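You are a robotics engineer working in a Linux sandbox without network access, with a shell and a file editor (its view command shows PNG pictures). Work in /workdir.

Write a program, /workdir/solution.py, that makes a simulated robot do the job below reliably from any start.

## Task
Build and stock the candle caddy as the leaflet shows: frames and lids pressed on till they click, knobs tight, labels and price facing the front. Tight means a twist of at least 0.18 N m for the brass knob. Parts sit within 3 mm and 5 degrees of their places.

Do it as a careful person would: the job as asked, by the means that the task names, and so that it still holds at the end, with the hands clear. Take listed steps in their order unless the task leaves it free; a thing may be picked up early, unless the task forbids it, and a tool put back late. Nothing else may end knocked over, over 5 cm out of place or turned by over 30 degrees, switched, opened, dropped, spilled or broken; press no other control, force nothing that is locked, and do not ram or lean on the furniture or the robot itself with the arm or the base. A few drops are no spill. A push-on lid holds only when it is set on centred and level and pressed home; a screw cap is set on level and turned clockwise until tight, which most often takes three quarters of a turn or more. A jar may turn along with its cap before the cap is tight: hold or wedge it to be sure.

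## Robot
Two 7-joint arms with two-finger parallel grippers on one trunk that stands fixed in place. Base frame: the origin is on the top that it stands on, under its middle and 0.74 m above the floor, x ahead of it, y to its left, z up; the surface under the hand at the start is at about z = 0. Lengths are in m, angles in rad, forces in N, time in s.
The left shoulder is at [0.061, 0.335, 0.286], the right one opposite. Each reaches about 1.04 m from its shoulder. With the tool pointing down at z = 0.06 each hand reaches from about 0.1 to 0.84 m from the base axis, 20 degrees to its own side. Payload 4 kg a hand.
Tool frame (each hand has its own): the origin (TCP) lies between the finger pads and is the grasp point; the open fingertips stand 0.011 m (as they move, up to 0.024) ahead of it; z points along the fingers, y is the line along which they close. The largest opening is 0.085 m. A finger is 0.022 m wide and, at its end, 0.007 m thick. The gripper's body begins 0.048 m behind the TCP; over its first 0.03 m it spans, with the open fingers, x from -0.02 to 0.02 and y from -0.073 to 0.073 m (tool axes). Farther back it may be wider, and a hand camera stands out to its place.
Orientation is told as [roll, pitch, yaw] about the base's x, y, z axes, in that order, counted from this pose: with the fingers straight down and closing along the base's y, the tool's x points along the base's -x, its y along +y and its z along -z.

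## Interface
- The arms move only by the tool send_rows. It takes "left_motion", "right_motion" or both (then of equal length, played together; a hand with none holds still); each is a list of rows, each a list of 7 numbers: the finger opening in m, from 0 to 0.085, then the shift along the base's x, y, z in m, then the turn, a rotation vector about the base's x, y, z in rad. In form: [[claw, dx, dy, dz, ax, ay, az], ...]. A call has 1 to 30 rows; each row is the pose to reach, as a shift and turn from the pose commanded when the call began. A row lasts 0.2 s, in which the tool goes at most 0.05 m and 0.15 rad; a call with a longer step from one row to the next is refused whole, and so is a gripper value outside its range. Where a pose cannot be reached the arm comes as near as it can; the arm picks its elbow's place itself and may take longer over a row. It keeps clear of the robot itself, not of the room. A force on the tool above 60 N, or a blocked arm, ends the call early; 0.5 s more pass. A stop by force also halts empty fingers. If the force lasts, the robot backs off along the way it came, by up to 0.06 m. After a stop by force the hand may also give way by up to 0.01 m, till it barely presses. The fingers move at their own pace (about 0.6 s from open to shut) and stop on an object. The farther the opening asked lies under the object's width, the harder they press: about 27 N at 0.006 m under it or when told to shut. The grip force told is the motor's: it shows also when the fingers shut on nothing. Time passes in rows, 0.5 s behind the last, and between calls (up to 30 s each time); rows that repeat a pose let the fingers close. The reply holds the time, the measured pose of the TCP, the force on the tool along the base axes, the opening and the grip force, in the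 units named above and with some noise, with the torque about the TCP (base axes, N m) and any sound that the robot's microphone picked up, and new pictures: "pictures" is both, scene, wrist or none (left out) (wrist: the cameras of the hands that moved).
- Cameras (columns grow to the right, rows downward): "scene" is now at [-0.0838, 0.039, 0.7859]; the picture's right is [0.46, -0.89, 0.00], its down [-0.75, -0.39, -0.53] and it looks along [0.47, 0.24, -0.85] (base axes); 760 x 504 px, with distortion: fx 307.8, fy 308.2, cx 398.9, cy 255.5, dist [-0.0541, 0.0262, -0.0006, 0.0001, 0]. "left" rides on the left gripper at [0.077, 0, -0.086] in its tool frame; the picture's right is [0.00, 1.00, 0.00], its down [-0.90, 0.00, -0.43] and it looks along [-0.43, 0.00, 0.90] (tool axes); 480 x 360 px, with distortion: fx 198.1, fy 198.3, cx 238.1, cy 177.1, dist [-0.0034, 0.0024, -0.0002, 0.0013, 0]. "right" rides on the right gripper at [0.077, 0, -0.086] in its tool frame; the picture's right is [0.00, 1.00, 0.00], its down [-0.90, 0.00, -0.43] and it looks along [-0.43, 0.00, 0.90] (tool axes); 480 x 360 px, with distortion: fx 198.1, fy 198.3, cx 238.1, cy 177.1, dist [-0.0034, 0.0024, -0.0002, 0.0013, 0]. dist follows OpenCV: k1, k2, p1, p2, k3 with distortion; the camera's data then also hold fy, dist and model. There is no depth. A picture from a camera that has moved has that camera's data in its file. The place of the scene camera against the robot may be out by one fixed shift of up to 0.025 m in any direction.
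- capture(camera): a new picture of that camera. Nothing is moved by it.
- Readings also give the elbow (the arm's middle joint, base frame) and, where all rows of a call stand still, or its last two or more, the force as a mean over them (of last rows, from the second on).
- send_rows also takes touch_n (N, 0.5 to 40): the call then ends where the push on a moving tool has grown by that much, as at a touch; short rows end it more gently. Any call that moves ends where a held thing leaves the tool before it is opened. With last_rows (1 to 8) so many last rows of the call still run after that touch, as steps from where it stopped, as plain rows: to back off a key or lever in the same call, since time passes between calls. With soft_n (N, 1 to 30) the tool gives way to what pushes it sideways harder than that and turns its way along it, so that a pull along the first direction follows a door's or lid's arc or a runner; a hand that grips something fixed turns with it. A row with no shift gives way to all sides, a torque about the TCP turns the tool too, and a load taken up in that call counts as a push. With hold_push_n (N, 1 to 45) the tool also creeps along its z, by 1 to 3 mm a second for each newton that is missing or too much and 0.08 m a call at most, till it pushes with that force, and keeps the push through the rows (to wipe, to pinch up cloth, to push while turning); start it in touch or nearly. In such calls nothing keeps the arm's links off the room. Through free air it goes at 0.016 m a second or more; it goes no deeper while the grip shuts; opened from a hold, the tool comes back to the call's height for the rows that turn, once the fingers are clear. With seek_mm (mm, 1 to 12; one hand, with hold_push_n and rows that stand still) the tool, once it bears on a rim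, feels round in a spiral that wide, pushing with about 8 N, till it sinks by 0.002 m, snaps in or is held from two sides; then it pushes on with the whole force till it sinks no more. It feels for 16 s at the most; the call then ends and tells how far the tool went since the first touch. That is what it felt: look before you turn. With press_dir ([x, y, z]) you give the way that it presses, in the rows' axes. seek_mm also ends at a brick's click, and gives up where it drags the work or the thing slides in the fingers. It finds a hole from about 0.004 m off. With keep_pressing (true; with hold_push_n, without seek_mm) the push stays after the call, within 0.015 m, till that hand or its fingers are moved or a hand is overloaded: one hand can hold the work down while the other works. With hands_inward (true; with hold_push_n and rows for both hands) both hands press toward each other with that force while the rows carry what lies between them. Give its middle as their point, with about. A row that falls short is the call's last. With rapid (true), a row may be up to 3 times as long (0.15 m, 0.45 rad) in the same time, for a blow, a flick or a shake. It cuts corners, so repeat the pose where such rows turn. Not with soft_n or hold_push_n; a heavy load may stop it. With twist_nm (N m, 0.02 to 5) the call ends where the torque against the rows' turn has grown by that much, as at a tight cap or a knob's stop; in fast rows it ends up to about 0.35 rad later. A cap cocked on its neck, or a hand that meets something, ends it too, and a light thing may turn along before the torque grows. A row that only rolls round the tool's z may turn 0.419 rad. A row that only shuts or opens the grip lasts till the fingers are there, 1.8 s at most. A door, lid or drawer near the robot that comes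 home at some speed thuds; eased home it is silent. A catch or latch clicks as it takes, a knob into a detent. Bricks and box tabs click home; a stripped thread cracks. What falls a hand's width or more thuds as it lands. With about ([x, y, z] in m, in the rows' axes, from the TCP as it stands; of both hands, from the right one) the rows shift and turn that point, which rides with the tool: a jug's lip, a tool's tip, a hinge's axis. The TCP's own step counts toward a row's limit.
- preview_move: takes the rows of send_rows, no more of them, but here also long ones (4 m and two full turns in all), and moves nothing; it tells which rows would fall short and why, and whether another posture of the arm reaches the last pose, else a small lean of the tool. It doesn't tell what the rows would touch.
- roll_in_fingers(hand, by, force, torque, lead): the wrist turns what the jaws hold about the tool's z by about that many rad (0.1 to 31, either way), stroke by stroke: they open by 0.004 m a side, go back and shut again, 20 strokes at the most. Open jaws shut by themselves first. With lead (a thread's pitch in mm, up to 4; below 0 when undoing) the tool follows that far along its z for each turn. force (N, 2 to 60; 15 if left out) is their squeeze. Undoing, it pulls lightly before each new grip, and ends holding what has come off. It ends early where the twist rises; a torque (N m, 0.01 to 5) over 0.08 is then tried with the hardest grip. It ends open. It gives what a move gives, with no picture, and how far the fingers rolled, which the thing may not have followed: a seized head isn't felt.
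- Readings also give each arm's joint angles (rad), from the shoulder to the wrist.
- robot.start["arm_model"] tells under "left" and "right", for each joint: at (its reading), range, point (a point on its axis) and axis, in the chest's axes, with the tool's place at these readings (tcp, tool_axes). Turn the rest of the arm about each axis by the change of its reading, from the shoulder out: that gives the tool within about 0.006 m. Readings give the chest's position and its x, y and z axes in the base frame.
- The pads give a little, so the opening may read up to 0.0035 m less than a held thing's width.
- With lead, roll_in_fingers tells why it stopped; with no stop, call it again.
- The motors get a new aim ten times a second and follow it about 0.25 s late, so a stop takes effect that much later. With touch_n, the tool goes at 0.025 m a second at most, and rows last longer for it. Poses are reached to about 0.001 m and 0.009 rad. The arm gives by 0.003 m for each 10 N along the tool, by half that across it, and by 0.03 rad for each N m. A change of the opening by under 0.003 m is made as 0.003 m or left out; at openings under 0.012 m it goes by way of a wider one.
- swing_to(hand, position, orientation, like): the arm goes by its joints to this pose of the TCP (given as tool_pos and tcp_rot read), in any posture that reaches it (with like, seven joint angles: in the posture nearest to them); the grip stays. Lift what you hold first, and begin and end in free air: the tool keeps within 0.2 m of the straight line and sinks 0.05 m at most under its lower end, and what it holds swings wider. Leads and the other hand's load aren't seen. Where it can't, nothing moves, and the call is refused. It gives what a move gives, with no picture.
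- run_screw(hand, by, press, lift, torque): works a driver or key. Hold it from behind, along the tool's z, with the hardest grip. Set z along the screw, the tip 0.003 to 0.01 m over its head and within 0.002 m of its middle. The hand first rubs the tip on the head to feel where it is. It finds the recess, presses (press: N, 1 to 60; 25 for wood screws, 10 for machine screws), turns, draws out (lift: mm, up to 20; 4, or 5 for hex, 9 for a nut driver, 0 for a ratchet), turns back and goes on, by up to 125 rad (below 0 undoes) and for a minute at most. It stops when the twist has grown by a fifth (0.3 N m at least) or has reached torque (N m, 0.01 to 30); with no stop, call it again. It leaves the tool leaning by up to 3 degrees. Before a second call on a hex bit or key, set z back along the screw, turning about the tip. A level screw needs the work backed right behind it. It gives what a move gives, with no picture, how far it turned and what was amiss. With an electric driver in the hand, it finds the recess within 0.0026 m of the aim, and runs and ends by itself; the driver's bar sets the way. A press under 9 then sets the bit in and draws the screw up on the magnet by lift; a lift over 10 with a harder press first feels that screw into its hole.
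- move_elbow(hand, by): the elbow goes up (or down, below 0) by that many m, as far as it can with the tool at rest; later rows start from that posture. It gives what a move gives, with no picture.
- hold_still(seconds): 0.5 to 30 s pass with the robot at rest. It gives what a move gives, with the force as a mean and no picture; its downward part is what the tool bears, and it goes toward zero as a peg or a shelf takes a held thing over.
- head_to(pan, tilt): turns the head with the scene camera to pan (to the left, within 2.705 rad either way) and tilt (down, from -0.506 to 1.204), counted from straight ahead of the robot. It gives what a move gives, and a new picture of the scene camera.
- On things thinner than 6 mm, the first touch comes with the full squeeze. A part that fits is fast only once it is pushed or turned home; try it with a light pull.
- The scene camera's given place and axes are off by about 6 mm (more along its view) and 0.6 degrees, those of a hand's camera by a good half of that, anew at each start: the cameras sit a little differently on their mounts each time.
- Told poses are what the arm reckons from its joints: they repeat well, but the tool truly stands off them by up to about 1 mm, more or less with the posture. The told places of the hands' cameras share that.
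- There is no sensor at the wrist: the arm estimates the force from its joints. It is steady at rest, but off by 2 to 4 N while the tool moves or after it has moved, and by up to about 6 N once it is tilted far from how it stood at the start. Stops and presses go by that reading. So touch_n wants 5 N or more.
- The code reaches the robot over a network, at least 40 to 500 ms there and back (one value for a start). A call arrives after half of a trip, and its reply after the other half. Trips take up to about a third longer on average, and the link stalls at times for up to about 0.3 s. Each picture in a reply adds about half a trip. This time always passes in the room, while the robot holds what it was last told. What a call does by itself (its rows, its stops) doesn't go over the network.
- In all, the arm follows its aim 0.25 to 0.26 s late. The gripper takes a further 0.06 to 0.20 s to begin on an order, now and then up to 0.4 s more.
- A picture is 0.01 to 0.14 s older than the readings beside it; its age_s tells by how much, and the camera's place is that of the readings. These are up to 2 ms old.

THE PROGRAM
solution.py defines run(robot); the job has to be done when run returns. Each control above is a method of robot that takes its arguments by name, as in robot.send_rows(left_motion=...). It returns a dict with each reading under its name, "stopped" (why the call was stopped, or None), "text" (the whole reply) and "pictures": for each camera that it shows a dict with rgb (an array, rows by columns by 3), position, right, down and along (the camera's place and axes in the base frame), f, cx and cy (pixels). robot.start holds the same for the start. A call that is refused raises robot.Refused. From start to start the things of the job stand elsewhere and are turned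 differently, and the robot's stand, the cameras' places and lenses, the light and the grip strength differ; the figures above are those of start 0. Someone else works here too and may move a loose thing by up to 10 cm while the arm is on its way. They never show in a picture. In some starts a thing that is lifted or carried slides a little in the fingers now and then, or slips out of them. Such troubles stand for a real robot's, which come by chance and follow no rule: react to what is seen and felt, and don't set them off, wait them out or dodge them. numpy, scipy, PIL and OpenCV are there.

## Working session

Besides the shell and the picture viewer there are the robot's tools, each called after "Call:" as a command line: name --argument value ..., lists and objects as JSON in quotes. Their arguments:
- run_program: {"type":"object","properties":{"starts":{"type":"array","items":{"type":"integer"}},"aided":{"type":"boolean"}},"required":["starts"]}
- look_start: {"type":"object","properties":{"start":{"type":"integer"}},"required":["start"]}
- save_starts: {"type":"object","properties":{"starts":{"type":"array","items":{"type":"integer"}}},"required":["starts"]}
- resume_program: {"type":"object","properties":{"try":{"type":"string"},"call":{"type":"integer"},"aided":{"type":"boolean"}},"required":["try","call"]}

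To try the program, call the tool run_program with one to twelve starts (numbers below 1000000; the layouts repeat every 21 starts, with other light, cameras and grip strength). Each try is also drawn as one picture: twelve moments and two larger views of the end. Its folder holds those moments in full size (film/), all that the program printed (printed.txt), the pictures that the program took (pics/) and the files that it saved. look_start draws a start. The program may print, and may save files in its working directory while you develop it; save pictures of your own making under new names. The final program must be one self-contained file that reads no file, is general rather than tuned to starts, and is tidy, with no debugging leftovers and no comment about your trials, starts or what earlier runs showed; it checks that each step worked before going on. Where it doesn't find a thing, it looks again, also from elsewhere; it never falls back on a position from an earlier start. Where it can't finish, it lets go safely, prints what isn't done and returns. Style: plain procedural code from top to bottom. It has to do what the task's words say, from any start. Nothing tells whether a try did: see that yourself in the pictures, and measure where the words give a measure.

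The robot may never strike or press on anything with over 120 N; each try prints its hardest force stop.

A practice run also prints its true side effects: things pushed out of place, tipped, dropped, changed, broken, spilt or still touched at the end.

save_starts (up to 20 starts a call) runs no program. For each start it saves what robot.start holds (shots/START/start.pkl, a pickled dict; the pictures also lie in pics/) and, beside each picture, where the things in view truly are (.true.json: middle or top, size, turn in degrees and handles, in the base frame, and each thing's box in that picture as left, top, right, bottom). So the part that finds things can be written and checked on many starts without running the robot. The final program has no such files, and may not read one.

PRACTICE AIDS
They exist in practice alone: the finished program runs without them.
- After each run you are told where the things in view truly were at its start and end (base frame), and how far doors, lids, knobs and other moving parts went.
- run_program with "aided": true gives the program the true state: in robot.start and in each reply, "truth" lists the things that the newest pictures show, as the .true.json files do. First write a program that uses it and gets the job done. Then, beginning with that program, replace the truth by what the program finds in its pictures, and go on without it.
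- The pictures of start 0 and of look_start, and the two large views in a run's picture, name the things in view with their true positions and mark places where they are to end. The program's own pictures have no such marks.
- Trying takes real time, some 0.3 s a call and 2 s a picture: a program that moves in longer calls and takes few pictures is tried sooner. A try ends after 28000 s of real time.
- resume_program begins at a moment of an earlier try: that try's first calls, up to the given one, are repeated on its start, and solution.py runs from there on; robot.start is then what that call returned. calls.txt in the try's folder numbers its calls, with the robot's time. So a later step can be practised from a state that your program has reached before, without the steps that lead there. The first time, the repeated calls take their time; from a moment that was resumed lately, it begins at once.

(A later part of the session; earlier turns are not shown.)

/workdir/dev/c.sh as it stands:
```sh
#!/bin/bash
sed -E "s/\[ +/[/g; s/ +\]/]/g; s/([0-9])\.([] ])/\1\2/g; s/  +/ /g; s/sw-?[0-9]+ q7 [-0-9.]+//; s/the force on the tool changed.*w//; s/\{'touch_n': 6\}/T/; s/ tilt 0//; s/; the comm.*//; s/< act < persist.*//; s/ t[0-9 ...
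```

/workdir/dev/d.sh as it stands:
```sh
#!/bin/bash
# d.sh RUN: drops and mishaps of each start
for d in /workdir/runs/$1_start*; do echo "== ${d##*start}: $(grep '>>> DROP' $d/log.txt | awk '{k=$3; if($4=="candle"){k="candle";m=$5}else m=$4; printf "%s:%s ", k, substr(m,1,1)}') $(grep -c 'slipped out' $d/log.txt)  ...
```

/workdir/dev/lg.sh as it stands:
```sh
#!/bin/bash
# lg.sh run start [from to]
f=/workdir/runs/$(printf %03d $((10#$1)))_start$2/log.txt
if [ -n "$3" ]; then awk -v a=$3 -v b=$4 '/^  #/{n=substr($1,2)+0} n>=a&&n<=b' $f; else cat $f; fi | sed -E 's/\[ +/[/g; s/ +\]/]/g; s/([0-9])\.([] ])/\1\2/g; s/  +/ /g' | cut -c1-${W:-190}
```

Call:
run_program --starts '[113,114,115,116,117,118,119,120,121,122,123,124]' --aided true

```text
start 113: the program ran to its end; ended at 1262 s after 555 calls; force stops 0; side effects: none; picture: runs/044_start113/film.png
truly, at the start (base frame, m): caddy base middle [0.356, 0.227, 0.018], turned 90.0 degrees; upper tier middle [0.551, 0.293, 0.014], turned 88.0 degrees; wooden handle bar middle [0.181, 0.273, 0.008], turned 90.0 degrees; small brown candle middle [0.443, 0.49, 0.031], turned 150.0 degrees; small green candle middle [0.434, 0.573, 0.031], turned 48.0 degrees; small brown candle middle [0.453, 0.664, 0.031], turned 78.0 degrees; small green candle middle [0.232, 0.536, 0.031], turned 94.0 degrees; small brown candle middle [0.333, 0.518, 0.031], turned 169.0 degrees; chalk price sign middle [0.526, 0.695, 0.023], turned 101.0 degrees; end frame middle [0.195, -0.064, 0.131], turned 82.0 degrees; brass knob middle [0.53, 0.482, 0.012], turned 91.0 degrees; end frame middle [0.208, 0.025, 0.131], turned 82.0 degrees; brass knob middle [0.526, 0.561, 0.012], turned -129.0 degrees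; small candle lid middle [0.462, 0.13, 0.009], turned 101.0 degrees; small candle lid middle [0.501, 0.056, 0.009], turned 81.0 degrees; small candle lid middle [0.566, -0.065, 0.009], turned 110.0 degrees
truly, at the end (base frame, m): caddy base middle [0.356, 0.227, 0.018], turned 90.0 degrees; upper tier middle [0.35, 0.225, 0.142], turned 91.0 degrees; wooden handle bar middle [0.349, 0.227, 0.242], turned 90.0 degrees; small brown candle middle [0.351, 0.141, 0.043], turned 91.0 degrees; small green candle middle [0.35, 0.227, 0.043], turned 90.0 degrees; small brown candle middle [0.35, 0.276, 0.162], turned 90.0 degrees; small green candle middle [0.35, 0.177, 0.162], turned 90.0 degrees; small brown candle middle [0.349, 0.312, 0.043], turned 90.0 degrees; chalk price sign middle [0.407, 0.227, 0.025], turned 90.0 degrees; end frame middle [0.348, 0.372, 0.137], turned 90.0 degrees; brass knob middle [0.35, 0.082, 0.262], turned 6.0 degrees; end frame middle [0.35, 0.082, 0.137], turned 91.0 degrees; brass knob middle [0.348, 0.372, 0.262], turned -12.0 degrees; small candle lid middle [0.351, 0.141, 0.077], turned 100.0 degrees; small candle lid middle [0.349, 0.312, 0.077], turned 104.0 degrees; small candle lid middle [0.35, 0.276, 0.196], turned 133.0 degrees
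The caddy is built and stocked.

start 114: the program ran to its end; ended at 1586 s after 699 calls; force stops 0; side effects: none; picture: runs/044_start114/film.png
truly, at the start (base frame, m): caddy base middle [0.356, 0.222, 0.018], turned -100.0 degrees; upper tier middle [0.51, 0.236, 0.014], turned 90.0 degrees; wooden handle bar middle [0.171, 0.199, 0.008], turned 86.0 degrees; small brown candle middle [0.375, 0.44, 0.031], turned 125.0 degrees; small green candle middle [0.392, 0.529, 0.031], turned 52.0 degrees; small brown candle middle [0.405, 0.649, 0.031], turned 67.0 degrees; small green candle middle [0.253, 0.444, 0.031], turned 77.0 degrees; small brown candle middle [0.244, 0.541, 0.031], turned 115.0 degrees; chalk price sign middle [0.501, 0.583, 0.023], turned 120.0 degrees; end frame middle [0.246, -0.194, 0.131], turned 114.0 degrees; brass knob middle [0.535, 0.429, 0.012], turned 96.0 degrees; end frame middle [0.209, -0.111, 0.131], turned 114.0 degrees; brass knob middle [0.486, 0.439, 0.012], turned 67.0 degrees; small candle lid middle [0.51, -0.007, 0.009], turned 98.0 degrees; small candle lid middle [0.525, -0.11, 0.009], turned 102.0 degrees; small candle lid middle [0.427, -0.224, 0.009], turned 83.0 degrees
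truly, at the end (base frame, m): caddy base middle [0.356, 0.222, 0.018], turned -100.0 degrees; upper tier middle [0.364, 0.219, 0.142], turned 80.0 degrees; wooden handle bar middle [0.362, 0.22, 0.242], turned 80.0 degrees; small brown candle middle [0.377, 0.304, 0.043], turned -101.0 degrees; small green candle middle [0.363, 0.22, 0.043], turned -100.0 degrees; small brown candle middle [0.354, 0.171, 0.162], turned -100.0 degrees; small green candle middle [0.372, 0.268, 0.162], turned -99.0 degrees; small brown candle middle [0.348, 0.137, 0.043], turned -100.0 degrees; chalk price sign middle [0.306, 0.23, 0.025], turned -100.0 degrees; end frame middle [0.338, 0.078, 0.137], turned 80.0 degrees; brass knob middle [0.338, 0.078, 0.262], turned 86.0 degrees; end frame middle [0.388, 0.363, 0.137], turned -100.0 degrees; brass knob middle [0.388, 0.363, 0.262], turned 57.0 degrees; small candle lid middle [0.363, 0.22, 0.077], turned 110.0 degrees; small candle lid middle [0.372, 0.268, 0.196], turned 134.0 degrees; small candle lid middle [0.354, 0.171, 0.196], turned 116.0 degrees
Trying again: the bar has slipped out
The caddy is built and stocked.

start 115: the program ran to its end; ended at 1271 s after 570 calls; force stops 0; side effects: none; picture: runs/044_start115/film.png
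truly, at the start (base frame, m): caddy base middle [0.297, 0.232, 0.018], turned 80.0 degrees; upper tier middle [0.449, 0.277, 0.014], turned 92.0 degrees; wooden handle bar middle [0.161, 0.358, 0.008], turned -88.0 degrees; small brown candle middle [0.342, 0.488, 0.031], turned 136.0 degrees; small green candle middle [0.315, 0.57, 0.031], turned 59.0 degrees; small brown candle middle [0.356, 0.686, 0.031], turned 116.0 degrees; small green candle middle [0.262, 0.451, 0.031], turned 62.0 degrees; small brown candle middle [0.232, 0.581, 0.031], turned 143.0 degrees; chalk price sign middle [0.477, 0.678, 0.023], turned 59.0 degrees; end frame middle [0.248, -0.095, 0.131], turned 119.0 degrees; brass knob middle [0.463, 0.481, 0.012], turned -115.0 degrees; end frame middle [0.204, -0.016, 0.131], turned 119.0 degrees; brass knob middle [0.493, 0.576, 0.012], turned 119.0 degrees; small candle lid middle [0.457, 0.056, 0.009], turned 77.0 degrees; small candle lid middle [0.427, -0.045, 0.009], turned 98.0 degrees; small candle lid middle [0.445, -0.192, 0.009], turned 86.0 degrees
truly, at the end (base frame, m): caddy base middle [0.297, 0.232, 0.018], turned 80.0 degrees; upper tier middle [0.29, 0.234, 0.142], turned 80.0 degrees; wooden handle bar middle [0.29, 0.233, 0.242], turned -100.0 degrees; small brown candle middle [0.276, 0.15, 0.043], turned 81.0 degrees; small green candle middle [0.282, 0.185, 0.162], turned 80.0 degrees; small brown candle middle [0.298, 0.283, 0.162], turned 81.0 degrees; small green candle middle [0.29, 0.233, 0.043], turned 81.0 degrees; small brown candle middle [0.304, 0.318, 0.043], turned 80.0 degrees; chalk price sign middle [0.348, 0.224, 0.025], turned 80.0 degrees; end frame middle [0.314, 0.377, 0.137], turned -100.0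 degrees; brass knob middle [0.266, 0.091, 0.262], turned 149.0 degrees; end frame middle [0.266, 0.091, 0.137], turned 80.0 degrees; brass knob middle [0.314, 0.377, 0.262], turned -136.0 degrees; small candle lid middle [0.29, 0.233, 0.077], turned 90.0 degrees; small candle lid middle [0.304, 0.318, 0.077], turned 156.0 degrees; small candle lid middle [0.298, 0.283, 0.196], turned 123.0 degrees
The caddy is built and stocked.

start 116: the program ran to its end; ended at 1496 s after 637 calls; force stops 0; side effects: none; picture: runs/044_start116/film.png
truly, at the start (base frame, m): caddy base middle [0.344, 0.206, 0.018], turned -79.0 degrees; upper tier middle [0.516, 0.232, 0.014], turned 95.0 degrees; wooden handle bar middle [0.205, 0.206, 0.008], turned 82.0 degrees; small brown candle middle [0.386, 0.424, 0.031], turned 137.0 degrees; small green candle middle [0.367, 0.584, 0.031], turned 41.0 degrees; small brown candle middle [0.394, 0.673, 0.031], turned 76.0 degrees; small green candle middle [0.279, 0.463, 0.031], turned 88.0 degrees; small brown candle middle [0.25, 0.554, 0.031], turned 165.0 degrees; chalk price sign middle [0.531, 0.683, 0.023], turned 85.0 degrees; end frame middle [0.262, -0.114, 0.131], turned 75.0 degrees; brass knob middle [0.482, 0.482, 0.012], turned 69.0 degrees; end frame middle [0.286, -0.027, 0.131], turned 75.0 degrees; brass knob middle [0.451, 0.571, 0.012], turned 119.0 degrees; small candle lid middle [0.539, 0.024, 0.009], turned 95.0 degrees; small candle lid middle [0.476, -0.051, 0.009], turned 85.0 degrees; small candle lid middle [0.441, -0.194, 0.009], turned 78.0 degrees
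truly, at the end (base frame, m): caddy base middle [0.344, 0.206, 0.018], turned -79.0 degrees; upper tier middle [0.352, 0.206, 0.142], turned 101.0 degrees; wooden handle bar middle [0.351, 0.206, 0.242], turned 101.0 degrees; small brown candle middle [0.335, 0.291, 0.043], turned -77.0 degrees; small green candle middle [0.351, 0.207, 0.043], turned -79.0 degrees; small brown candle middle [0.361, 0.157, 0.162], turned -80.0 degrees; small green candle middle [0.342, 0.255, 0.162], turned -78.0 degrees; small brown candle middle [0.368, 0.124, 0.043], turned -78.0 degrees; chalk price sign middle [0.294, 0.196, 0.025], turned -78.0 degrees; end frame middle [0.379, 0.065, 0.137], turned 101.0 degrees; brass knob middle [0.323, 0.349, 0.262], turned 38.0 degrees; end frame middle [0.323, 0.349, 0.137], turned 101.0 degrees; brass knob middle [0.379, 0.065, 0.262], turned 69.0 degrees; small candle lid middle [0.351, 0.207, 0.077], turned 104.0 degrees; small candle lid middle [0.368, 0.124, 0.077], turned 96.0 degrees; small candle lid middle [0.361, 0.157, 0.196], turned 110.0 degrees
The caddy is built and stocked.

start 117: the program ran to its end; ended at 1834 s after 788 calls; force stops 0; side effects: none; picture: runs/044_start117/film.png
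truly, at the start (base frame, m): caddy base middle [0.403, 0.223, 0.018], turned 96.0 degrees; upper tier middle [0.549, 0.275, 0.014], turned 89.0 degrees; wooden handle bar middle [0.233, 0.236, 0.008], turned 84.0 degrees; small brown candle middle [0.434, 0.487, 0.031], turned 136.0 degrees; small green candle middle [0.458, 0.58, 0.031], turned 177.0 degrees; small brown candle middle [0.406, 0.675, 0.031], turned 117.0 degrees; small green candle middle [0.333, 0.514, 0.031], turned 81.0 degrees; small brown candle middle [0.319, 0.656, 0.031], turned 171.0 degrees; chalk price sign middle [0.569, 0.688, 0.023], turned 111.0 degrees; end frame middle [0.329, -0.088, 0.131], turned 119.0 degrees; brass knob middle [0.502, 0.465, 0.012], turned 98.0 degrees; end frame middle [0.285, -0.01, 0.131], turned 119.0 degrees; brass knob middle [0.527, 0.574, 0.012], turned 71.0 degrees; small candle lid middle [0.528, 0.035, 0.009], turned 95.0 degrees; small candle lid middle [0.563, -0.062, 0.009], turned -175.0 degrees; small candle lid middle [0.454, -0.189, 0.009], turned -150.0 degrees
truly, at the end (base frame, m): caddy base middle [0.403, 0.223, 0.018], turned 97.0 degrees; upper tier middle [0.397, 0.221, 0.142], turned 97.0 degrees; wooden handle bar middle [0.397, 0.221, 0.242], turned 97.0 degrees; small brown candle middle [0.407, 0.137, 0.043], turned 97.0 degrees; small green candle middle [0.401, 0.172, 0.162], turned 96.0 degrees; small brown candle middle [0.39, 0.272, 0.162], turned 95.0 degrees; small green candle middle [0.396, 0.222, 0.043], turned 97.0 degrees; small brown candle middle [0.387, 0.307, 0.043], turned 97.0 degrees; chalk price sign middle [0.454, 0.228, 0.025], turned 96.0 degrees; end frame middle [0.38, 0.366, 0.137], turned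 96.0 degrees; brass knob middle [0.413, 0.078, 0.262], turned 45.0 degrees; end frame middle [0.413, 0.078, 0.137], turned 96.0 degrees; brass knob middle [0.38, 0.366, 0.262], turned 64.0 degrees; small candle lid middle [0.396, 0.222, 0.077], turned 106.0 degrees; small candle lid middle [0.401, 0.172, 0.196], turned -146.0 degrees; small candle lid middle [0.39, 0.271, 0.196], turned -100.0 degrees
Trying again: the brown candle is not where it was
Trying again: the brown candle has slipped out
Trying again: the green candle has slipped out
solution.py:1969: UserWarning: Gimbal lock detected. Setting third angle to zero since it is not possible to uniquely determine all angles.
  inner=_G[name]; _G[name]=lambda *a,**k: f(inner,*a,**k)
Trying again: the knob has slipped out
The caddy is built and stocked.

start 118: the program ran to its end; ended at 1744 s after 676 calls; force stops 0; side effects: none; picture: runs/044_start118/film.png
truly, at the start (base frame, m): caddy base middle [0.288, 0.211, 0.018], turned -81.0 degrees; upper tier middle [0.463, 0.222, 0.014], turned 83.0 degrees; wooden handle bar middle [0.157, 0.223, 0.008], turned 83.0 degrees; small brown candle middle [0.324, 0.483, 0.031], turned 157.0 degrees; small green candle middle [0.336, 0.577, 0.031], turned 42.0 degrees; small brown candle middle [0.336, 0.659, 0.031], turned 117.0 degrees; small green candle middle [0.192, 0.519, 0.031], turned 56.0 degrees; small brown candle middle [0.229, 0.644, 0.031], turned 9.0 degrees; chalk price sign middle [0.458, 0.686, 0.023], turned 95.0 degrees; end frame middle [0.194, -0.128, 0.131], turned 86.0 degrees; brass knob middle [0.467, 0.488, 0.012], turned 86.0 degrees; end frame middle [0.2, -0.038, 0.131], turned 86.0 degrees; brass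 knob middle [0.427, 0.581, 0.012], turned 7.0 degrees; small candle lid middle [0.438, 0.017, 0.009], turned 88.0 degrees; small candle lid middle [0.443, -0.063, 0.009], turned 102.0 degrees; small candle lid middle [0.375, -0.188, 0.009], turned 148.0 degrees
truly, at the end (base frame, m): caddy base middle [0.288, 0.21, 0.018], turned -81.0 degrees; upper tier middle [0.296, 0.212, 0.142], turned 99.0 degrees; wooden handle bar middle [0.296, 0.212, 0.242], turned 99.0 degrees; small brown candle middle [0.282, 0.295, 0.043], turned -80.0 degrees; small green candle middle [0.294, 0.211, 0.043], turned -81.0 degrees; small brown candle middle [0.303, 0.163, 0.162], turned -80.0 degrees; small green candle middle [0.289, 0.26, 0.162], turned -81.0 degrees; small brown candle middle [0.306, 0.128, 0.043], turned -81.0 degrees; chalk price sign middle [0.238, 0.202, 0.025], turned -81.0 degrees; end frame middle [0.318, 0.068, 0.137], turned 99.0 degrees; brass knob middle [0.273, 0.355, 0.262], turned 52.0 degrees; end frame middle [0.273, 0.355, 0.137], turned 99.0 degrees; brass knob middle [0.318, 0.068, 0.262], turned 65.0 degrees; small candle lid middle [0.282, 0.295, 0.077], turned -172.0 degrees; small candle lid middle [0.306, 0.128, 0.077], turned 109.0 degrees; small candle lid middle [0.303, 0.163, 0.196], turned 180.0 degrees
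Trying again: the fingers have missed the frame
Trying again: the fingers have missed the frame
Trying again: the fingers have missed the frame
Trying again: the fingers have missed the frame
The caddy is built and stocked.

start 119: the program ran to its end; ended at 1777 s after 822 calls; force stops 0; side effects: none; picture: runs/044_start119/film.png
truly, at the start (base frame, m): caddy base middle [0.322, 0.238, 0.018], turned 92.0 degrees; upper tier middle [0.494, 0.296, 0.014], turned 82.0 degrees; wooden handle bar middle [0.203, 0.291, 0.008], turned 99.0 degrees; small brown candle middle [0.396, 0.493, 0.031], turned 101.0 degrees; small green candle middle [0.386, 0.578, 0.031], turned 44.0 degrees; small brown candle middle [0.394, 0.7, 0.031], turned 121.0 degrees; small green candle middle [0.255, 0.516, 0.031], turned -36.0 degrees; chalk price sign middle [0.545, 0.684, 0.023], turned 90.0 degrees; end frame middle [0.176, -0.079, 0.131], turned 113.0 degrees; brass knob middle [0.498, 0.5, 0.012], turned 123.0 degrees; end frame middle [0.141, 0.004, 0.131], turned 113.0 degrees; brass knob middle [0.524, 0.562, 0.012], turned 91.0 degrees; small candle lid middle [0.519, 0.085, 0.009], turned 59.0 degrees; small candle lid middle [0.519, -0.044, 0.009], turned 91.0 degrees; small candle lid middle [0.501, -0.124, 0.009], turned 125.0 degrees; small candle lid middle [0.318, -0.077, 0.009], turned 12.0 degrees
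truly, at the end (base frame, m): caddy base middle [0.321, 0.238, 0.018], turned 92.0 degrees; upper tier middle [0.315, 0.238, 0.142], turned 92.0 degrees; wooden handle bar middle [0.314, 0.237, 0.242], turned 92.0 degrees; small brown candle middle [0.317, 0.153, 0.043], turned 92.0 degrees; small green candle middle [0.316, 0.187, 0.162], turned 92.0 degrees; small brown candle middle [0.313, 0.287, 0.162], turned 92.0 degrees; small green candle middle [0.314, 0.236, 0.043], turned 92.0 degrees; small brown candle middle [0.312, 0.322, 0.043], turned 92.0 degrees; chalk price sign middle [0.372, 0.239, 0.025], turned 92.0 degrees; end frame middle [0.31, 0.383, 0.137], turned -89.0 degrees; brass knob middle [0.319, 0.093, 0.262], turned 108.0 degrees; end frame middle [0.319, 0.093, 0.137], turned 92.0 degrees; brass knob middle [0.31, 0.383, 0.262], turned 74.0 degrees; small candle lid middle [0.314, 0.236, 0.077], turned 47.0 degrees; small candle lid middle [0.316, 0.187, 0.196], turned 92.0 degrees; small candle lid middle [0.313, 0.287, 0.196], turned 149.0 degrees
Trying again: the brown candle has slipped out
solution.py:1969: UserWarning: Gimbal lock detected. Setting third angle to zero since it is not possible to uniquely determine all angles.
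  inner=_G[name]; _G[name]=lambda *a,**k: f(inner,*a,**k)
Trying again: the right hand fell short
Trying again: the knob has slipped out
The caddy is built and stocked.

start 120: the program ran to its end; ended at 1348 s after 611 calls; force stops 0; side effects: none; picture: runs/044_start120/film.png
truly, at the start (base frame, m): caddy base middle [0.393, 0.266, 0.018], turned 95.0 degrees; upper tier middle [0.559, 0.29, 0.014], turned 95.0 degrees; wooden handle bar middle [0.229, 0.248, 0.008], turned 90.0 degrees; small brown candle middle [0.429, 0.477, 0.031], turned 128.0 degrees; small green candle middle [0.437, 0.58, 0.031], turned 58.0 degrees; small brown candle middle [0.45, 0.661, 0.031], turned -164.0 degrees; small green candle middle [0.201, 0.483, 0.031], turned 90.0 degrees; small brown candle middle [0.281, 0.627, 0.031], turned 166.0 degrees; chalk price sign middle [0.558, 0.618, 0.023], turned 66.0 degrees; end frame middle [0.292, -0.143, 0.131], turned 100.0 degrees; brass knob middle [0.496, 0.509, 0.012], turned 102.0 degrees; end frame middle [0.277, -0.054, 0.131], turned 100.0 degrees; brass knob middle [0.582, 0.514, 0.012], turned -14.0 degrees; small candle lid middle [0.572, 0.019, 0.009], turned 87.0 degrees; small candle lid middle [0.542, -0.053, 0.009], turned 72.0 degrees; small candle lid middle [0.463, -0.216, 0.009], turned 61.0 degrees
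truly, at the end (base frame, m): caddy base middle [0.393, 0.266, 0.018], turned 95.0 degrees; upper tier middle [0.387, 0.265, 0.142], turned 95.0 degrees; wooden handle bar middle [0.385, 0.266, 0.242], turned 95.0 degrees; small brown candle middle [0.394, 0.18, 0.043], turned 95.0 degrees; small green candle middle [0.385, 0.266, 0.043], turned 95.0 degrees; small brown candle middle [0.383, 0.315, 0.162], turned 94.0 degrees; small green candle middle [0.391, 0.216, 0.162], turned 95.0 degrees; small brown candle middle [0.378, 0.351, 0.043], turned 93.0 degrees; chalk price sign middle [0.443, 0.272, 0.025], turned 95.0 degrees; end frame middle [0.373, 0.41, 0.137], turned 95.0 degrees; brass knob middle [0.399, 0.121, 0.262], turned 19.0 degrees; end frame middle [0.399, 0.121, 0.137], turned 95.0 degrees; brass knob middle [0.373, 0.41, 0.262], turned 88.0 degrees; small candle lid middle [0.385, 0.266, 0.077], turned 113.0 degrees; small candle lid middle [0.391, 0.216, 0.196], turned 99.0 degrees; small candle lid middle [0.383, 0.315, 0.196], turned 110.0 degrees
Trying again: the fingers have missed the lid
Trying again: the lid is not where it was
solution.py:1969: UserWarning: Gimbal lock detected. Setting third angle to zero since it is not possible to uniquely determine all angles.
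  inner=_G[name]; _G[name]=lambda *a,**k: f(inner,*a,**k)
The caddy is built and stocked.

start 121: the program ran to its end; ended at 1349 s after 634 calls; force stops 0; side effects: none; picture: runs/044_start121/film.png
truly, at the start (base frame, m): caddy base middle [0.433, 0.224, 0.018], turned 82.0 degrees; upper tier middle [0.577, 0.223, 0.014], turned 95.0 degrees; wooden handle bar middle [0.248, 0.312, 0.008], turned 93.0 degrees; small brown candle middle [0.455, 0.434, 0.031], turned 126.0 degrees; small green candle middle [0.445, 0.536, 0.031], turned 57.0 degrees; small brown candle middle [0.457, 0.694, 0.031], turned 100.0 degrees; small green candle middle [0.325, 0.465, 0.031], turned 70.0 degrees; small brown candle middle [0.38, 0.639, 0.031], turned 73.0 degrees; chalk price sign middle [0.561, 0.624, 0.023], turned 72.0 degrees; end frame middle [0.287, -0.088, 0.131], turned 130.0 degrees; brass knob middle [0.528, 0.513, 0.012], turned 111.0 degrees; end frame middle [0.23, -0.019, 0.131], turned 130.0 degrees; brass knob middle [0.584, 0.455, 0.012], turned -16.0 degrees; small candle lid middle [0.575, 0.014, 0.009], turned 78.0 degrees; small candle lid middle [0.562, -0.063, 0.009], turned 104.0 degrees; small candle lid middle [0.539, -0.173, 0.009], turned 100.0 degrees
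truly, at the end (base frame, m): caddy base middle [0.432, 0.224, 0.018], turned 82.0 degrees; upper tier middle [0.425, 0.226, 0.142], turned 82.0 degrees; wooden handle bar middle [0.426, 0.224, 0.242], turned 82.0 degrees; small brown candle middle [0.415, 0.141, 0.043], turned 82.0 degrees; small green candle middle [0.417, 0.176, 0.162], turned 81.0 degrees; small brown candle middle [0.431, 0.276, 0.162], turned 82.0 degrees; small green candle middle [0.426, 0.225, 0.043], turned 82.0 degrees; small brown candle middle [0.437, 0.309, 0.043], turned 81.0 degrees; chalk price sign middle [0.483, 0.217, 0.025], turned 82.0 degrees; end frame middle [0.446, 0.368, 0.137], turned -98.0 degrees; brass knob middle [0.446, 0.368, 0.262], turned -164.0 degrees; end frame middle [0.404, 0.081, 0.137], turned 82.0 degrees; brass knob middle [0.404, 0.081, 0.262], turned -92.0 degrees; small candle lid middle [0.426, 0.225, 0.077], turned 93.0 degrees; small candle lid middle [0.417, 0.176, 0.196], turned 118.0 degrees; small candle lid middle [0.431, 0.276, 0.196], turned 136.0 degrees
The caddy is built and stocked.

start 122: the program ran to its end; ended at 1543 s after 635 calls; force stops 0; side effects: none; picture: runs/044_start122/film.png
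truly, at the start (base frame, m): caddy base middle [0.41, 0.238, 0.018], turned 94.0 degrees; upper tier middle [0.569, 0.303, 0.014], turned -91.0 degrees; wooden handle bar middle [0.254, 0.232, 0.008], turned 83.0 degrees; small brown candle middle [0.438, 0.45, 0.031], turned 138.0 degrees; small green candle middle [0.459, 0.548, 0.031], turned 22.0 degrees; small brown candle middle [0.367, 0.699, 0.031], turned 146.0 degrees; small green candle middle [0.313, 0.466, 0.031], turned 26.0 degrees; small brown candle middle [0.37, 0.615, 0.031], turned 135.0 degrees; chalk price sign middle [0.459, 0.722, 0.023], turned 66.0 degrees; end frame middle [0.319, -0.126, 0.131], turned 95.0 degrees; brass knob middle [0.526, 0.492, 0.012], turned 99.0 degrees; end frame middle [0.311, -0.036, 0.131], turned 95.0 degrees; brass knob middle [0.577, 0.516, 0.012], turned -3.0 degrees; small candle lid middle [0.582, 0.015, 0.009], turned 95.0 degrees; small candle lid middle [0.53, -0.081, 0.009], turned 90.0 degrees; small candle lid middle [0.532, -0.165, 0.009], turned 123.0 degrees
truly, at the end (base frame, m): caddy base middle [0.41, 0.238, 0.018], turned 94.0 degrees; upper tier middle [0.404, 0.239, 0.142], turned -86.0 degrees; wooden handle bar middle [0.404, 0.239, 0.242], turned 94.0 degrees; small brown candle middle [0.41, 0.153, 0.043], turned 94.0 degrees; small green candle middle [0.407, 0.19, 0.162], turned 94.0 degrees; small brown candle middle [0.4, 0.289, 0.162], turned 94.0 degrees; small green candle middle [0.403, 0.237, 0.043], turned 95.0 degrees; small brown candle middle [0.397, 0.323, 0.043], turned 94.0 degrees; chalk price sign middle [0.46, 0.242, 0.025], turned 94.0 degrees; end frame middle [0.392, 0.382, 0.137], turned 94.0 degrees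; brass knob middle [0.414, 0.094, 0.262], turned 15.0 degrees; end frame middle [0.414, 0.094, 0.137], turned 94.0 degrees; brass knob middle [0.392, 0.382, 0.262], turned 118.0 degrees; small candle lid middle [0.403, 0.237, 0.077], turned 122.0 degrees; small candle lid middle [0.407, 0.19, 0.196], turned 116.0 degrees; small candle lid middle [0.4, 0.289, 0.196], turned 150.0 degrees
Trying again: the left camera's views of the base do not agree
Trying again: the left camera's views of the base do not agree
The caddy is built and stocked.

start 123: the program ran to its end; ended at 1657 s after 710 calls; force stops 0; side effects: none; picture: runs/044_start123/film.png
truly, at the start (base frame, m): caddy base middle [0.355, 0.26, 0.018], turned -82.0 degrees; upper tier middle [0.492, 0.376, 0.014], turned 92.0 degrees; wooden handle bar middle [0.189, 0.257, 0.008], turned -69.0 degrees; small brown candle middle [0.346, 0.498, 0.031], turned 40.0 degrees; small green candle middle [0.335, 0.586, 0.031], turned -2.0 degrees; small brown candle middle [0.342, 0.691, 0.031], turned 103.0 degrees; small green candle middle [0.194, 0.49, 0.031], turned 174.0 degrees; small brown candle middle [0.188, 0.599, 0.031], turned 131.0 degrees; chalk price sign middle [0.473, 0.667, 0.023], turned 90.0 degrees; end frame middle [0.162, -0.057, 0.131], turned 85.0 degrees; brass knob middle [0.423, 0.464, 0.012], turned 97.0 degrees; end frame middle [0.17, 0.033, 0.131], turned 85.0 degrees; brass knob middle [0.408, 0.581, 0.012], turned 52.0 degrees; small candle lid middle [0.485, 0.033, 0.009], turned 76.0 degrees; small candle lid middle [0.482, -0.056, 0.009], turned 83.0 degrees; small candle lid middle [0.433, -0.144, 0.009], turned 62.0 degrees
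truly, at the end (base frame, m): caddy base middle [0.355, 0.26, 0.018], turned -82.0 degrees; upper tier middle [0.362, 0.261, 0.142], turned 98.0 degrees; wooden handle bar middle [0.363, 0.261, 0.242], turned -82.0 degrees; small brown candle middle [0.351, 0.345, 0.043], turned -82.0 degrees; small green candle middle [0.362, 0.263, 0.043], turned -81.0 degrees; small brown candle middle [0.367, 0.212, 0.162], turned -83.0 degrees; small green candle middle [0.355, 0.309, 0.162], turned -81.0 degrees; small brown candle middle [0.373, 0.177, 0.043], turned -82.0 degrees; chalk price sign middle [0.306, 0.253, 0.025], turned -82.0 degrees; end frame middle [0.383, 0.118, 0.137], turned 99.0 degrees; brass knob middle [0.341, 0.405, 0.262], turned 86.0 degrees; end frame middle [0.341, 0.405, 0.137], turned 98.0 degrees; brass knob middle [0.383, 0.118, 0.262], turned -4.0 degrees; small candle lid middle [0.351, 0.345, 0.077], turned 106.0 degrees; small candle lid middle [0.373, 0.177, 0.077], turned 90.0 degrees; small candle lid middle [0.367, 0.212, 0.196], turned 93.0 degrees
Trying again: the brown candle is not where it was
The caddy is built and stocked.

start 124: the program ran to its end; ended at 1399 s after 640 calls; force stops 0; side effects: none; picture: runs/044_start124/film.png
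truly, at the start (base frame, m): caddy base middle [0.299, 0.249, 0.018], turned 93.0 degrees; upper tier middle [0.436, 0.251, 0.014], turned 83.0 degrees; wooden handle bar middle [0.169, 0.209, 0.008], turned 96.0 degrees; small brown candle middle [0.307, 0.479, 0.031], turned 136.0 degrees; small green candle middle [0.329, 0.578, 0.031], turned 49.0 degrees; small brown candle middle [0.331, 0.671, 0.031], turned 105.0 degrees; small green candle middle [0.23, 0.478, 0.031], turned 78.0 degrees; small brown candle middle [0.239, 0.608, 0.031], turned 141.0 degrees; chalk price sign middle [0.461, 0.625, 0.023], turned 93.0 degrees; end frame middle [0.162, -0.121, 0.131], turned 92.0 degrees; brass knob middle [0.485, 0.477, 0.012], turned -40.0 degrees; end frame middle [0.16, -0.031, 0.131], turned 92.0 degrees; brass knob middle [0.472, 0.537, 0.012], turned 56.0 degrees; small candle lid middle [0.439, 0.041, 0.009], turned -2.0 degrees; small candle lid middle [0.44, -0.063, 0.009], turned -145.0 degrees; small candle lid middle [0.341, -0.206, 0.009], turned 88.0 degrees
truly, at the end (base frame, m): caddy base middle [0.298, 0.249, 0.018], turned 93.0 degrees; upper tier middle [0.292, 0.249, 0.142], turned 93.0 degrees; wooden handle bar middle [0.29, 0.249, 0.242], turned 93.0 degrees; small brown candle middle [0.295, 0.165, 0.043], turned 93.0 degrees; small green candle middle [0.294, 0.199, 0.162], turned 92.0 degrees; small brown candle middle [0.289, 0.299, 0.162], turned 92.0 degrees; small green candle middle [0.291, 0.249, 0.043], turned 93.0 degrees; small brown candle middle [0.287, 0.333, 0.043], turned 93.0 degrees; chalk price sign middle [0.348, 0.252, 0.025], turned 93.0 degrees; end frame middle [0.284, 0.394, 0.137], turned -87.0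 degrees; brass knob middle [0.298, 0.104, 0.262], turned -121.0 degrees; end frame middle [0.298, 0.104, 0.137], turned 93.0 degrees; brass knob middle [0.284, 0.394, 0.262], turned 174.0 degrees; small candle lid middle [0.291, 0.249, 0.077], turned 23.0 degrees; small candle lid middle [0.294, 0.199, 0.196], turned -120.0 degrees; small candle lid middle [0.289, 0.299, 0.196], turned 135.0 degrees
Trying again: the green candle is not where it was
Trying again: the brown candle has slipped out
The caddy is built and stocked.
```

```bash
cd /workdir; python3 dev/score.py 044; dev/d.sh 044 | grep -A3 "118\|122\|119" | cut -c1-120
```

```text
044_start113 12 br(-1.0,-1.4,0|1,0) br(-1.0,-1.3,0|-0,0) ti(-2.0,-1.0,0|1,0)
044_start114 12 gr(1.7,0.7,0|1,0) ti(1.4,1.3,0|-0,0)
044_start115 12 
044_start116 12 br(-0.4,0.6,0|2,0) ti(1.3,0.8,0|-0,0)
044_start117 12 
044_start118 12 br(-1.0,-2.3,0|0,0) gr(1.0,1.3,0|0,0)
044_start119 12 gr(-1.9,0.4,0|0,0)
044_start120 12 br(-0.4,-1.4,0|-1,0) br(0.9,0.3,0|-2,0) si(1.4,0.3,0|-0,0)
044_start121 12 br(0.8,-2.2,0|0,0) br(1.7,1.5,0|0,0)
044_start122 12 br(1.3,-0.9,0|-0,0) gr(2.0,-0.3,0|-0,0) ti(1.1,-1.1,0|-0,0) ba(1.1,-1.1,0|-0,0)
044_start123 12 br(0.6,1.3,0|-0,0) br(-0.5,-2.2,0|-1,0) gr(-1.6,0.3,0|1,0) gr(1.8,-0.0,0|1,0)
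044_start124 12 
== 118:  0 slips, 0 stand_up, END calls 676 t1744 real 1556 cpu 65
    the fingers have missed the frame  x4 @297
== 119:  2 slips, 1 stand_up, END calls 822 t1777 real 1715 cpu 119
    the right hand fell short  x1 @586
== 120:  0 slips, 0 stand_up, END calls 611 t1348 real 1405 cpu 57
    the fingers have missed the lid  x1 @171
--
== 122:  0 slips, 0 stand_up, END calls 635 t1542 real 1393 cpu 60
    the left camera's views of the base do not agree  x2 @81
== 123:  0 slips, 0 stand_up, END calls 710 t1657 real 1540 cpu 105
    the brown candle is not where it was  x1 @87
```

```bash
cd /workdir && grep -n "MISHAP" runs/044_start118/log.txt runs/044_start122/log.txt runs/044_start119/log.txt | cut -c1-200; sed -n 109,150p src/55_look.py
```

```text
runs/044_start118/log.txt:413:!!! MISHAP ('the fingers have missed the frame',) call 297 fetch < take_up < bring < install < act < persist < run
runs/044_start118/log.txt:423:!!! MISHAP ('the fingers have missed the frame',) call 303 fetch < take_up < bring < install < act < persist < run
runs/044_start118/log.txt:433:!!! MISHAP ('the fingers have missed the frame',) call 309 fetch < take_up < bring < install < act < persist < run
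runs/044_start118/log.txt:443:!!! MISHAP ('the fingers have missed the frame',) call 315 fetch < take_up < bring < install < act < persist < run
runs/044_start122/log.txt:79:!!! MISHAP ("the left camera's views of the base do not agree",) call 81 calibrate < act < persist < run
runs/044_start122/log.txt:105:!!! MISHAP ("the left camera's views of the base do not agree",) call 112 calibrate < act < persist < run
runs/044_start119/log.txt:465:!!! MISHAP ('the brown candle has slipped out',) call 343 follow < travel < set_down < bring < install < act < persist < run
runs/044_start119/log.txt:749:!!! MISHAP ('the right hand fell short',) call 586 follow < travel < approach < fetch < take_up < bring < install < act < persist < run
runs/044_start119/log.txt:899:!!! MISHAP ('the knob has slipped out',) call 725 follow < glide < rise < fetch < take_up < bring < install < act < persist < run
    leaflet = [(x, y, min(0.27, 1.6 * (foot - x)))
               for x in np.arange(foot, -0.1, -0.007) for y in np.arange(0.39, 0.86, 0.01)]
    state["fixtures"] = np.vstack([TRUNK, leaflet])
    state["open"] = TABLE_TOP & ((GRID[..., 0] > foot - 0.07) | (GRID[..., 1] < 0.37))


def calibrate(hand, base):
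    """Finds how a camera truly sits on its hand, from views of the base taken all round."""
    poses = [pose for side in SIDES
             for pose in viewpoints(hand, apply(base["pose"], (0.07 * side, 0, 0.025)), 0.24, (0, -0.4, 0.4))]
    chosen = poses[:1]
    while 0 < len(chosen) < 8:
        chosen.append(max(poses, key=lambda pose: min(np.linalg.norm((pose - other)[:3] * (1, 1, 3, 8))
                                                      for other in chosen)))
    views = []
    for pose in sorted(chosen, key=lambda pose: posture(hand, pose)[6]):
        travel(hand, pose)
        views.append(take_view(hand))
    places = [home_in(view, base, (0.008, 0.008, 0.004, 0.01, 0.01, 0.1)) for view in views]
    change, agreement = np.zeros(12), [0, 0]           # of the camera's mount, then of the base's pose
    spread = np.r_[[0.004] * 3, [0.008] * 3, 0.01, 0.01, FIXED, FIXED, FIXED, 0.1]
    for reach in (2, 5, 3, 2) if sum(place is not None for place in places) >= 3 else ():
        edges = [(view, find_edges(view, expected_edges(view, SHAPES["base"], place, surroundings(view, base)), reach))
                 for view, place in zip(views, places) if place is not None]

        def misfits(c):
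            return [misses(view, some, base["pose"] @ nudge(c[6:]), SWELL, view["told"] @ nudge(c[:6]))[some["found"]]
                    for view, some in edges]

        for scale in (4, 1):
            change = solve(lambda c: np.concatenate(misfits(c)), change, spread, scale * reach / 6, 400)
        agreement = [np.mean(np.abs(misfit) < 0.8) for misfit in misfits(change)]
        views = [dict(view, camera=view["told"] @ nudge(change[:6])) for view in views]
        places = [base["pose"] @ nudge(change[6:])] * len(views)
    if sorted(agreement)[1] < 0.7:
        base["lost"] = True
        raise Mishap(f"the {hand} camera's views of the base do not agree")
    state["mount"][hand] = nudge(change[:6])
    put(base, places[0])


def views_round(hand, at, away, leans):
```

```bash
cd /workdir && sed -n 40,135p runs/044_start122/log.txt | grep -v "^  #" | sed 's/at \[[^]]*\]//' | cut -c1-150; echo; dev/lg.sh 044 118 290 323 | dev/c.sh | cut -c1-170
```

```text
     TEXT ['right hand out of reach, approached as far as the arm can: row 1']
    fit@23 base q0.85 n214 x33 moved [ 4.7 -5.1 -3.5] [4. 3. 7.]  ERR -1.2 2.8 -3.5 yaw -0.1 tilt 0
    fit@28 base q1.00 n267 x1 moved [ 0.  -3.9 -8.8] [-3. -6.  7.]  ERR -2.1 -1.9 -8.8 yaw -0.1 tilt 0
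    fit@32 base q0.96 n385 x8 moved [ 6.9 -0.1 -5.3] [5. 3. 6.]  ERR -6.3 4.7 -5.3 yaw -0.1 tilt 0
    fit@36 base q0.99 n440 x1 moved [ 0.7 -1.7 -7.4] [1. 1. 6.]  ERR -4.4 -1.4 -7.4 yaw -0.1 tilt 0
    fit@40 base q1.00 n220 x1 moved [-0.9 -7.6 -8.6] [ 8. -3.  6.]  ERR 1.6 -2.7 -8.6 yaw -0.1 tilt 0
    fit@45 base q0.96 n318 x22 moved [  3.2 -14.3  -4.8] [-5. -7.  9.]  ERR 8.1 1.9 -4.8 yaw 0.1 tilt 0
    fit@49 base q0.99 n260 x14 moved [  2.9 -10.3  -8.4] [5. 5. 7.]  ERR 4.1 1.4 -8.5 yaw -0.1 tilt 0
    fit@53 base q1.00 n248 x28 moved [  5.5 -12.2  -7.2] [-2. -3.  7.]  ERR 5.8 4.0 -7.2 yaw -0.1 tilt 0
  mount right [-2.1 -2.6 -8.9] [-0.1  0.1 -0.4] base [403.7 237.8   0. ] [-0.  -0.  94.3] ERR 0.6 0.3 0.0 yaw 0.3 tilt 0
     TEXT ['left hand out of reach, approached as far as the arm can: row 1']
    fit@59 base q0.91 n202 x33 moved [ 0.6 -3.4 -3.2] [ 6. -2. -2.]  ERR 4.0 1.2 -3.3 yaw 0.2 tilt 0
    fit@62 base q0.98 n290 x1 moved [-0.8 -4.1 -3.5] [-10.   0.  -5.]  ERR 4.8 -0.3 -3.4 yaw 0.0 tilt 0
    fit@65 base q0.98 n401 x1 moved [-4.6  1.8 -3. ] [ 3. -2. -3.]  ERR -0.8 -4.5 -3.0 yaw 0.2 tilt 0
    fit@68 base q0.98 n453 x1 moved [-2.4  3.  -3.2] [ 3. -4. -3.]  ERR -2.2 -2.3 -3.2 yaw 0.2 tilt 0
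    fit@72 base q0.93 n293 x3 moved [ 5.4  1.9 -1.9] [-6. -2. -3.]  ERR -1.6 5.5 -1.8 yaw 0.2 tilt 0
    fit@75 base q0.94 n344 x1 moved [ 4.5 -3.7 -1.7] [-12.  -3.  -4.]  ERR 4.0 5.0 -1.6 yaw 0.1 tilt 0
    fit@78 base q0.99 n227 x1 moved [-0.   5.4 -4.1] [ 6. -2. -3.]  ERR -4.8 -0.2 -4.2 yaw 0.2 tilt 0
    fit@81 base q0.99 n227 x1 moved [ 5.1  0.2 -4. ] [-2.  1. -2.]  ERR 0.1 5.4 -4.0 yaw 0.3 tilt 0
!!! MISHAP ("the left camera's views of the base do not agree",) call 81 calibrate < act < persist < run
 - search
    fit@84 base q0.90 n97 x21 moved [ 5.7  0.1 -0. ] [ 0.  0. -2.]  ERR 0.1 6.0 -0.0 yaw 0.2 tilt 0
     TEXT ['left hand out of reach, approached as far as the arm can: row 1']
     TEXT ['left hand out of reach, approached as far as the arm can: row 1']
    fit@89 base q0.92 n195 x33 moved [-4.8 -3.6 -3.4] [ 5. -3. -1.]  ERR 4.1 1.5 -3.4 yaw 0.2 tilt 0
    fit@92 base q0.97 n280 x1 moved [-6.3 -3.9 -3.8] [-9. -1. -3.]  ERR 4.5 -0.0 -3.8 yaw 0.0 tilt 0
    fit@96 base q0.99 n398 x5 moved [-10.3   1.5  -2.9] [ 3. -2. -1.]  ERR -0.6 -4.4 -2.9 yaw 0.2 tilt 0
    fit@99 base q0.99 n454 x6 moved [-8.   3.2 -3.6] [ 4. -4. -1.]  ERR -2.4 -2.3 -3.7 yaw 0.2 tilt 0
    fit@102 base q0.98 n310 x1 moved [-0.2  1.8 -2. ] [-8. -2. -2.]  ERR -1.7 5.6 -2.0 yaw 0.1 tilt 0
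    fit@105 base q0.95 n349 x1 moved [-1.5 -4.  -1.9] [-12.  -3.  -2.]  ERR 4.3 4.7 -1.8 yaw 0.1 tilt 0
    fit@109 base q1.00 n220 x1 moved [-5.5  5.5 -4. ] [ 5. -2. -1.]  ERR -5.0 0.1 -4.0 yaw 0.2 tilt 0
    fit@112 base q0.99 n241 x1 moved [-0.3  0.4 -4. ] [-1.  2.  0.]  ERR -0.2 5.6 -4.0 yaw 0.3 tilt 0
!!! MISHAP ("the left camera's views of the base do not agree",) call 112 calibrate < act < persist < run
 - search
    fit@115 base q0.86 n92 x21 moved [ 0.7 -0.1 -0. ] [ 0. -0. -1.]  ERR 0.2 6.6 -0.0 yaw 0.2 tilt 0
     TEXT ['left hand out of reach, approached as far as the arm can: row 1']
     TEXT ['left hand out of reach, approached as far as the arm can: row 1']
    fit@120 base q0.91 n195 x33 moved [-5.7 -3.3 -3.5] [ 6. -3.  0.]  ERR 3.9 1.2 -3.5 yaw 0.2 tilt 0
    fit@123 base q0.97 n278 x3 moved [-6.8 -3.7 -3.7] [-9. -1. -2.]  ERR 4.5 0.1 -3.7 yaw 0.0 tilt 0
    fit@127 base q0.99 n396 x6 moved [-10.9   2.   -2.5] [ 4. -2. -0.]  ERR -1.0 -4.4 -2.5 yaw 0.2 tilt 0
    fit@130 base q0.99 n455 x6 moved [-8.8  3.3 -3.4] [ 4. -4.  0.]  ERR -2.4 -2.3 -3.5 yaw 0.2 tilt 0
    fit@133 base q0.98 n312 x1 moved [-0.9  1.9 -1.8] [-8. -2. -1.]  ERR -1.6 5.6 -1.8 yaw 0.1 tilt 0
    fit@136 base q0.95 n347 x1 moved [-2.1 -3.8 -1.9] [-12.  -3.  -0.]  ERR 4.1 4.9 -1.8 yaw 0.2 tilt 0
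    fit@139 base q1.00 n220 x6 moved [-6.2  5.3 -4.4] [ 5. -3.  0.]  ERR -4.6 0.1 -4.4 yaw 0.2 tilt 0
    fit@143 base q1.00 n246 x1 moved [-1.2  0.6 -3.7] [-2.  2.  2.]  ERR -0.2 5.4 -3.7 yaw 0.3 tilt 0
  mount left [-3.8 -1.8 -3.7] [-0.2  0.1 -0.2] base [403.  238.5   0. ] [-0.  -0.  94.4] ERR -0.1 1.1 0.0 yaw 0.4 tilt 0
    plan brown candle [0.368 0.696] left e0.49 head -45 lean 0.0 0.5s
    plan brown candle [0.368 0.612] left e0.49 head -45 lean 0.0 0.5s
    plan brown candle [0.436 0.448] left e0.50 head -90 lean 0.0 0.5s
== install brown candle call 143 t302 real 291 cpu 28

 #290 l 1 p[272.9 355.3 214.4] F[2 -3 -1] gap32.5  J0.0,0.1
 #291 l 5 p[273.4 353.8 291.2] F[-0 -1 -1] gap32.5  J0.0,0.1
== install frame call 291 real 618 cpu 35
 plan frame [0.198 -0.125] left e0.20 head 180 lean 0.0 0.0s
 - fetch
 plan frame [0.198 -0.125] left e0.20 head 180 lean 0.0 0.0s
 #292 l 17 p[199.5 -124.8 300.2] F[-2 -1 -2] gap32.5  J0.9,-0.6
 fit@294 frame q1.00 n188 x1 moved [-3.4 5.1 -0] [0 0 -35] at [192.9 -128.1 6] ERR -1.1 -0.1 -0.0 yaw -0.4
 plan frame [0.193 -0.128] left e0.07 head 180 lean 0.0 0.0s
 #295 l 6 T p[192.7 -127.7 247.7] F[-2 -1 -1] gap32.5  J0.9,-0.6 STOP 
 #296 l 1 p[191.6 -128 246.5] F[0 -2 -0] gap32.5  J0.9,-0.6
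 #297 l 3 p[191.7 -128.3 302] F[-0 -2 -2] gap32.5  J0.9,-0.6
!!! MISHAP ('the fingers have missed the frame',) call 297 fetch < take_up < bring < install 
 plan frame [0.193 -0.128] left e0.22 head -0 lean 0.0 0.0s
 - fetch
 plan frame [0.193 -0.128] left e0.22 head -0 lean 0.0 0.0s
 #298 l 1 p[192.9 -128.2 301.5] F[-1 -2 -3] gap32.5  J0.9,-0.6
 fit@300 frame q0.99 n191 x1 moved [-0.2 0.1 -0] [0 -0 3] at [192.9 -127.9 6] ERR -1.1 0.1 -0.0 yaw -0.2
 plan frame [0.193 -0.128] left e0.22 head -0 lean 0.0 0.0s
 #301 l 6 T p[193.5 -127.9 254.9] F[0 -2 -0] gap32.5  J0.9,-0.6 STOP 
 #302 l 1 p[193.5 -128 254.9] F[0 -2 -0] gap32.5  J0.9,-0.6
 #303 l 3 p[193.5 -128.2 301] F[-1 2 -3] gap32.5  J0.9,-0.6
!!! MISHAP ('the fingers have missed the frame',) call 303 fetch < take_up < bring < install 
 plan frame [0.193 -0.128] left e0.22 head -0 lean 0.0 0.0s
 - fetch
 plan frame [0.193 -0.128] left e0.22 head -0 lean 0.0 0.0s
 #304 l 1 p[193.5 -128.2 301.1] F[-1 2 -3] gap32.5  J0.9,-0.6
 fit@306 frame q1.00 n191 x1 moved [-0 0.1 -0] [0 -0 -2] at [193.1 -127.9 6] ERR -0.9 0.1 -0.0 yaw -0.4
 plan frame [0.193 -0.128] left e0.22 head -0 lean 0.0 0.0s
 #307 l 6 T p[192.8 -128.1 232.4] F[-2 -0 -0] gap32.5  J0.9,-0.6 STOP 
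 #308 l 1 p[192.8 -128.1 232.2] F[-2 -0 -0] gap32.5  J0.9,-0.6
 #309 l 4 p[192.3 -128.6 301] F[-2 -0 -0] gap32.5  J0.9,-0.6
!!! MISHAP ('the fingers have missed the frame',) call 309 fetch < take_up < bring < install 
 plan frame [0.193 -0.128] left e0.14 head -0 lean 0.0 0.0s
 - fetch
 plan frame [0.193 -0.128] left e0.14 head -0 lean 0.0 0.0s
 #310 l 1 p[192.8 -128.4 300.8] F[-0 -1 -3] gap32.5  J0.9,-0.6
 fit@312 frame q0.99 n188 x1 moved [0.4 -0.1 -0] [0 -0 2] at [193 -128.3 6] ERR -1.0 -0.3 -0.0 yaw -0.2
 plan frame [0.193 -0.128] left e0.14 head -0 lean 0.0 0.0s
 #313 l 6 T p[193.2 -128.9 287.7] F[-0 -0 -1] gap32.5  J0.9,-0.6 STOP 
 #314 l 1 p[193.1 -128.8 287.5] F[-0 -0 -1] gap32.5  J0.9,-0.6
 #315 l 1 p[192.8 -128.2 301.3] F[-0 -2 -0] gap32.5  J0.9,-0.6
!!! MISHAP ('the fingers have missed the frame',) call 315 fetch < take_up < bring < install 
 plan frame [0.193 -0.128] left e1.17 head -0 lean 0.2 0.1s
 - fetch
 plan frame [0.193 -0.128] left e1.17 head -0 lean 0.2 0.1s
 #316 l 3 p[192.3 -130.6 303.4] F[1 -1 -0] gap32.5  J1.0,-0.6
 fit@318 frame q1.00 n200 x1 moved [-0.1 -0.2 -0] [0 -0 -1] at [192.8 -128.2 6] ERR -1.2 -0.2 -0.0 yaw -0.3
 plan frame [0.193 -0.128] left e1.18 head -0 lean 0.2 0.1s
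 #319 l 6 T p[192.4 -129.3 217.2] F[-0 -2 1] gap32.5  J1.0,-0.6
 #320 l 1 p[192.6 -130.4 217.6] F[-0 -2 0] gap32.5  J1.0,-0.6
 #321 l 1 p[192.7 -130.4 217.5] F[-0 -2 0] gap16.1  J1.0,-0.6
 fit@323 frame q0.96 n241 x1 moved [-0.4 -0.1 0] [0 -0 2] at [192.7 -127.8 6] ERR -0.3 0.2 -0.0 yaw -0.2
```

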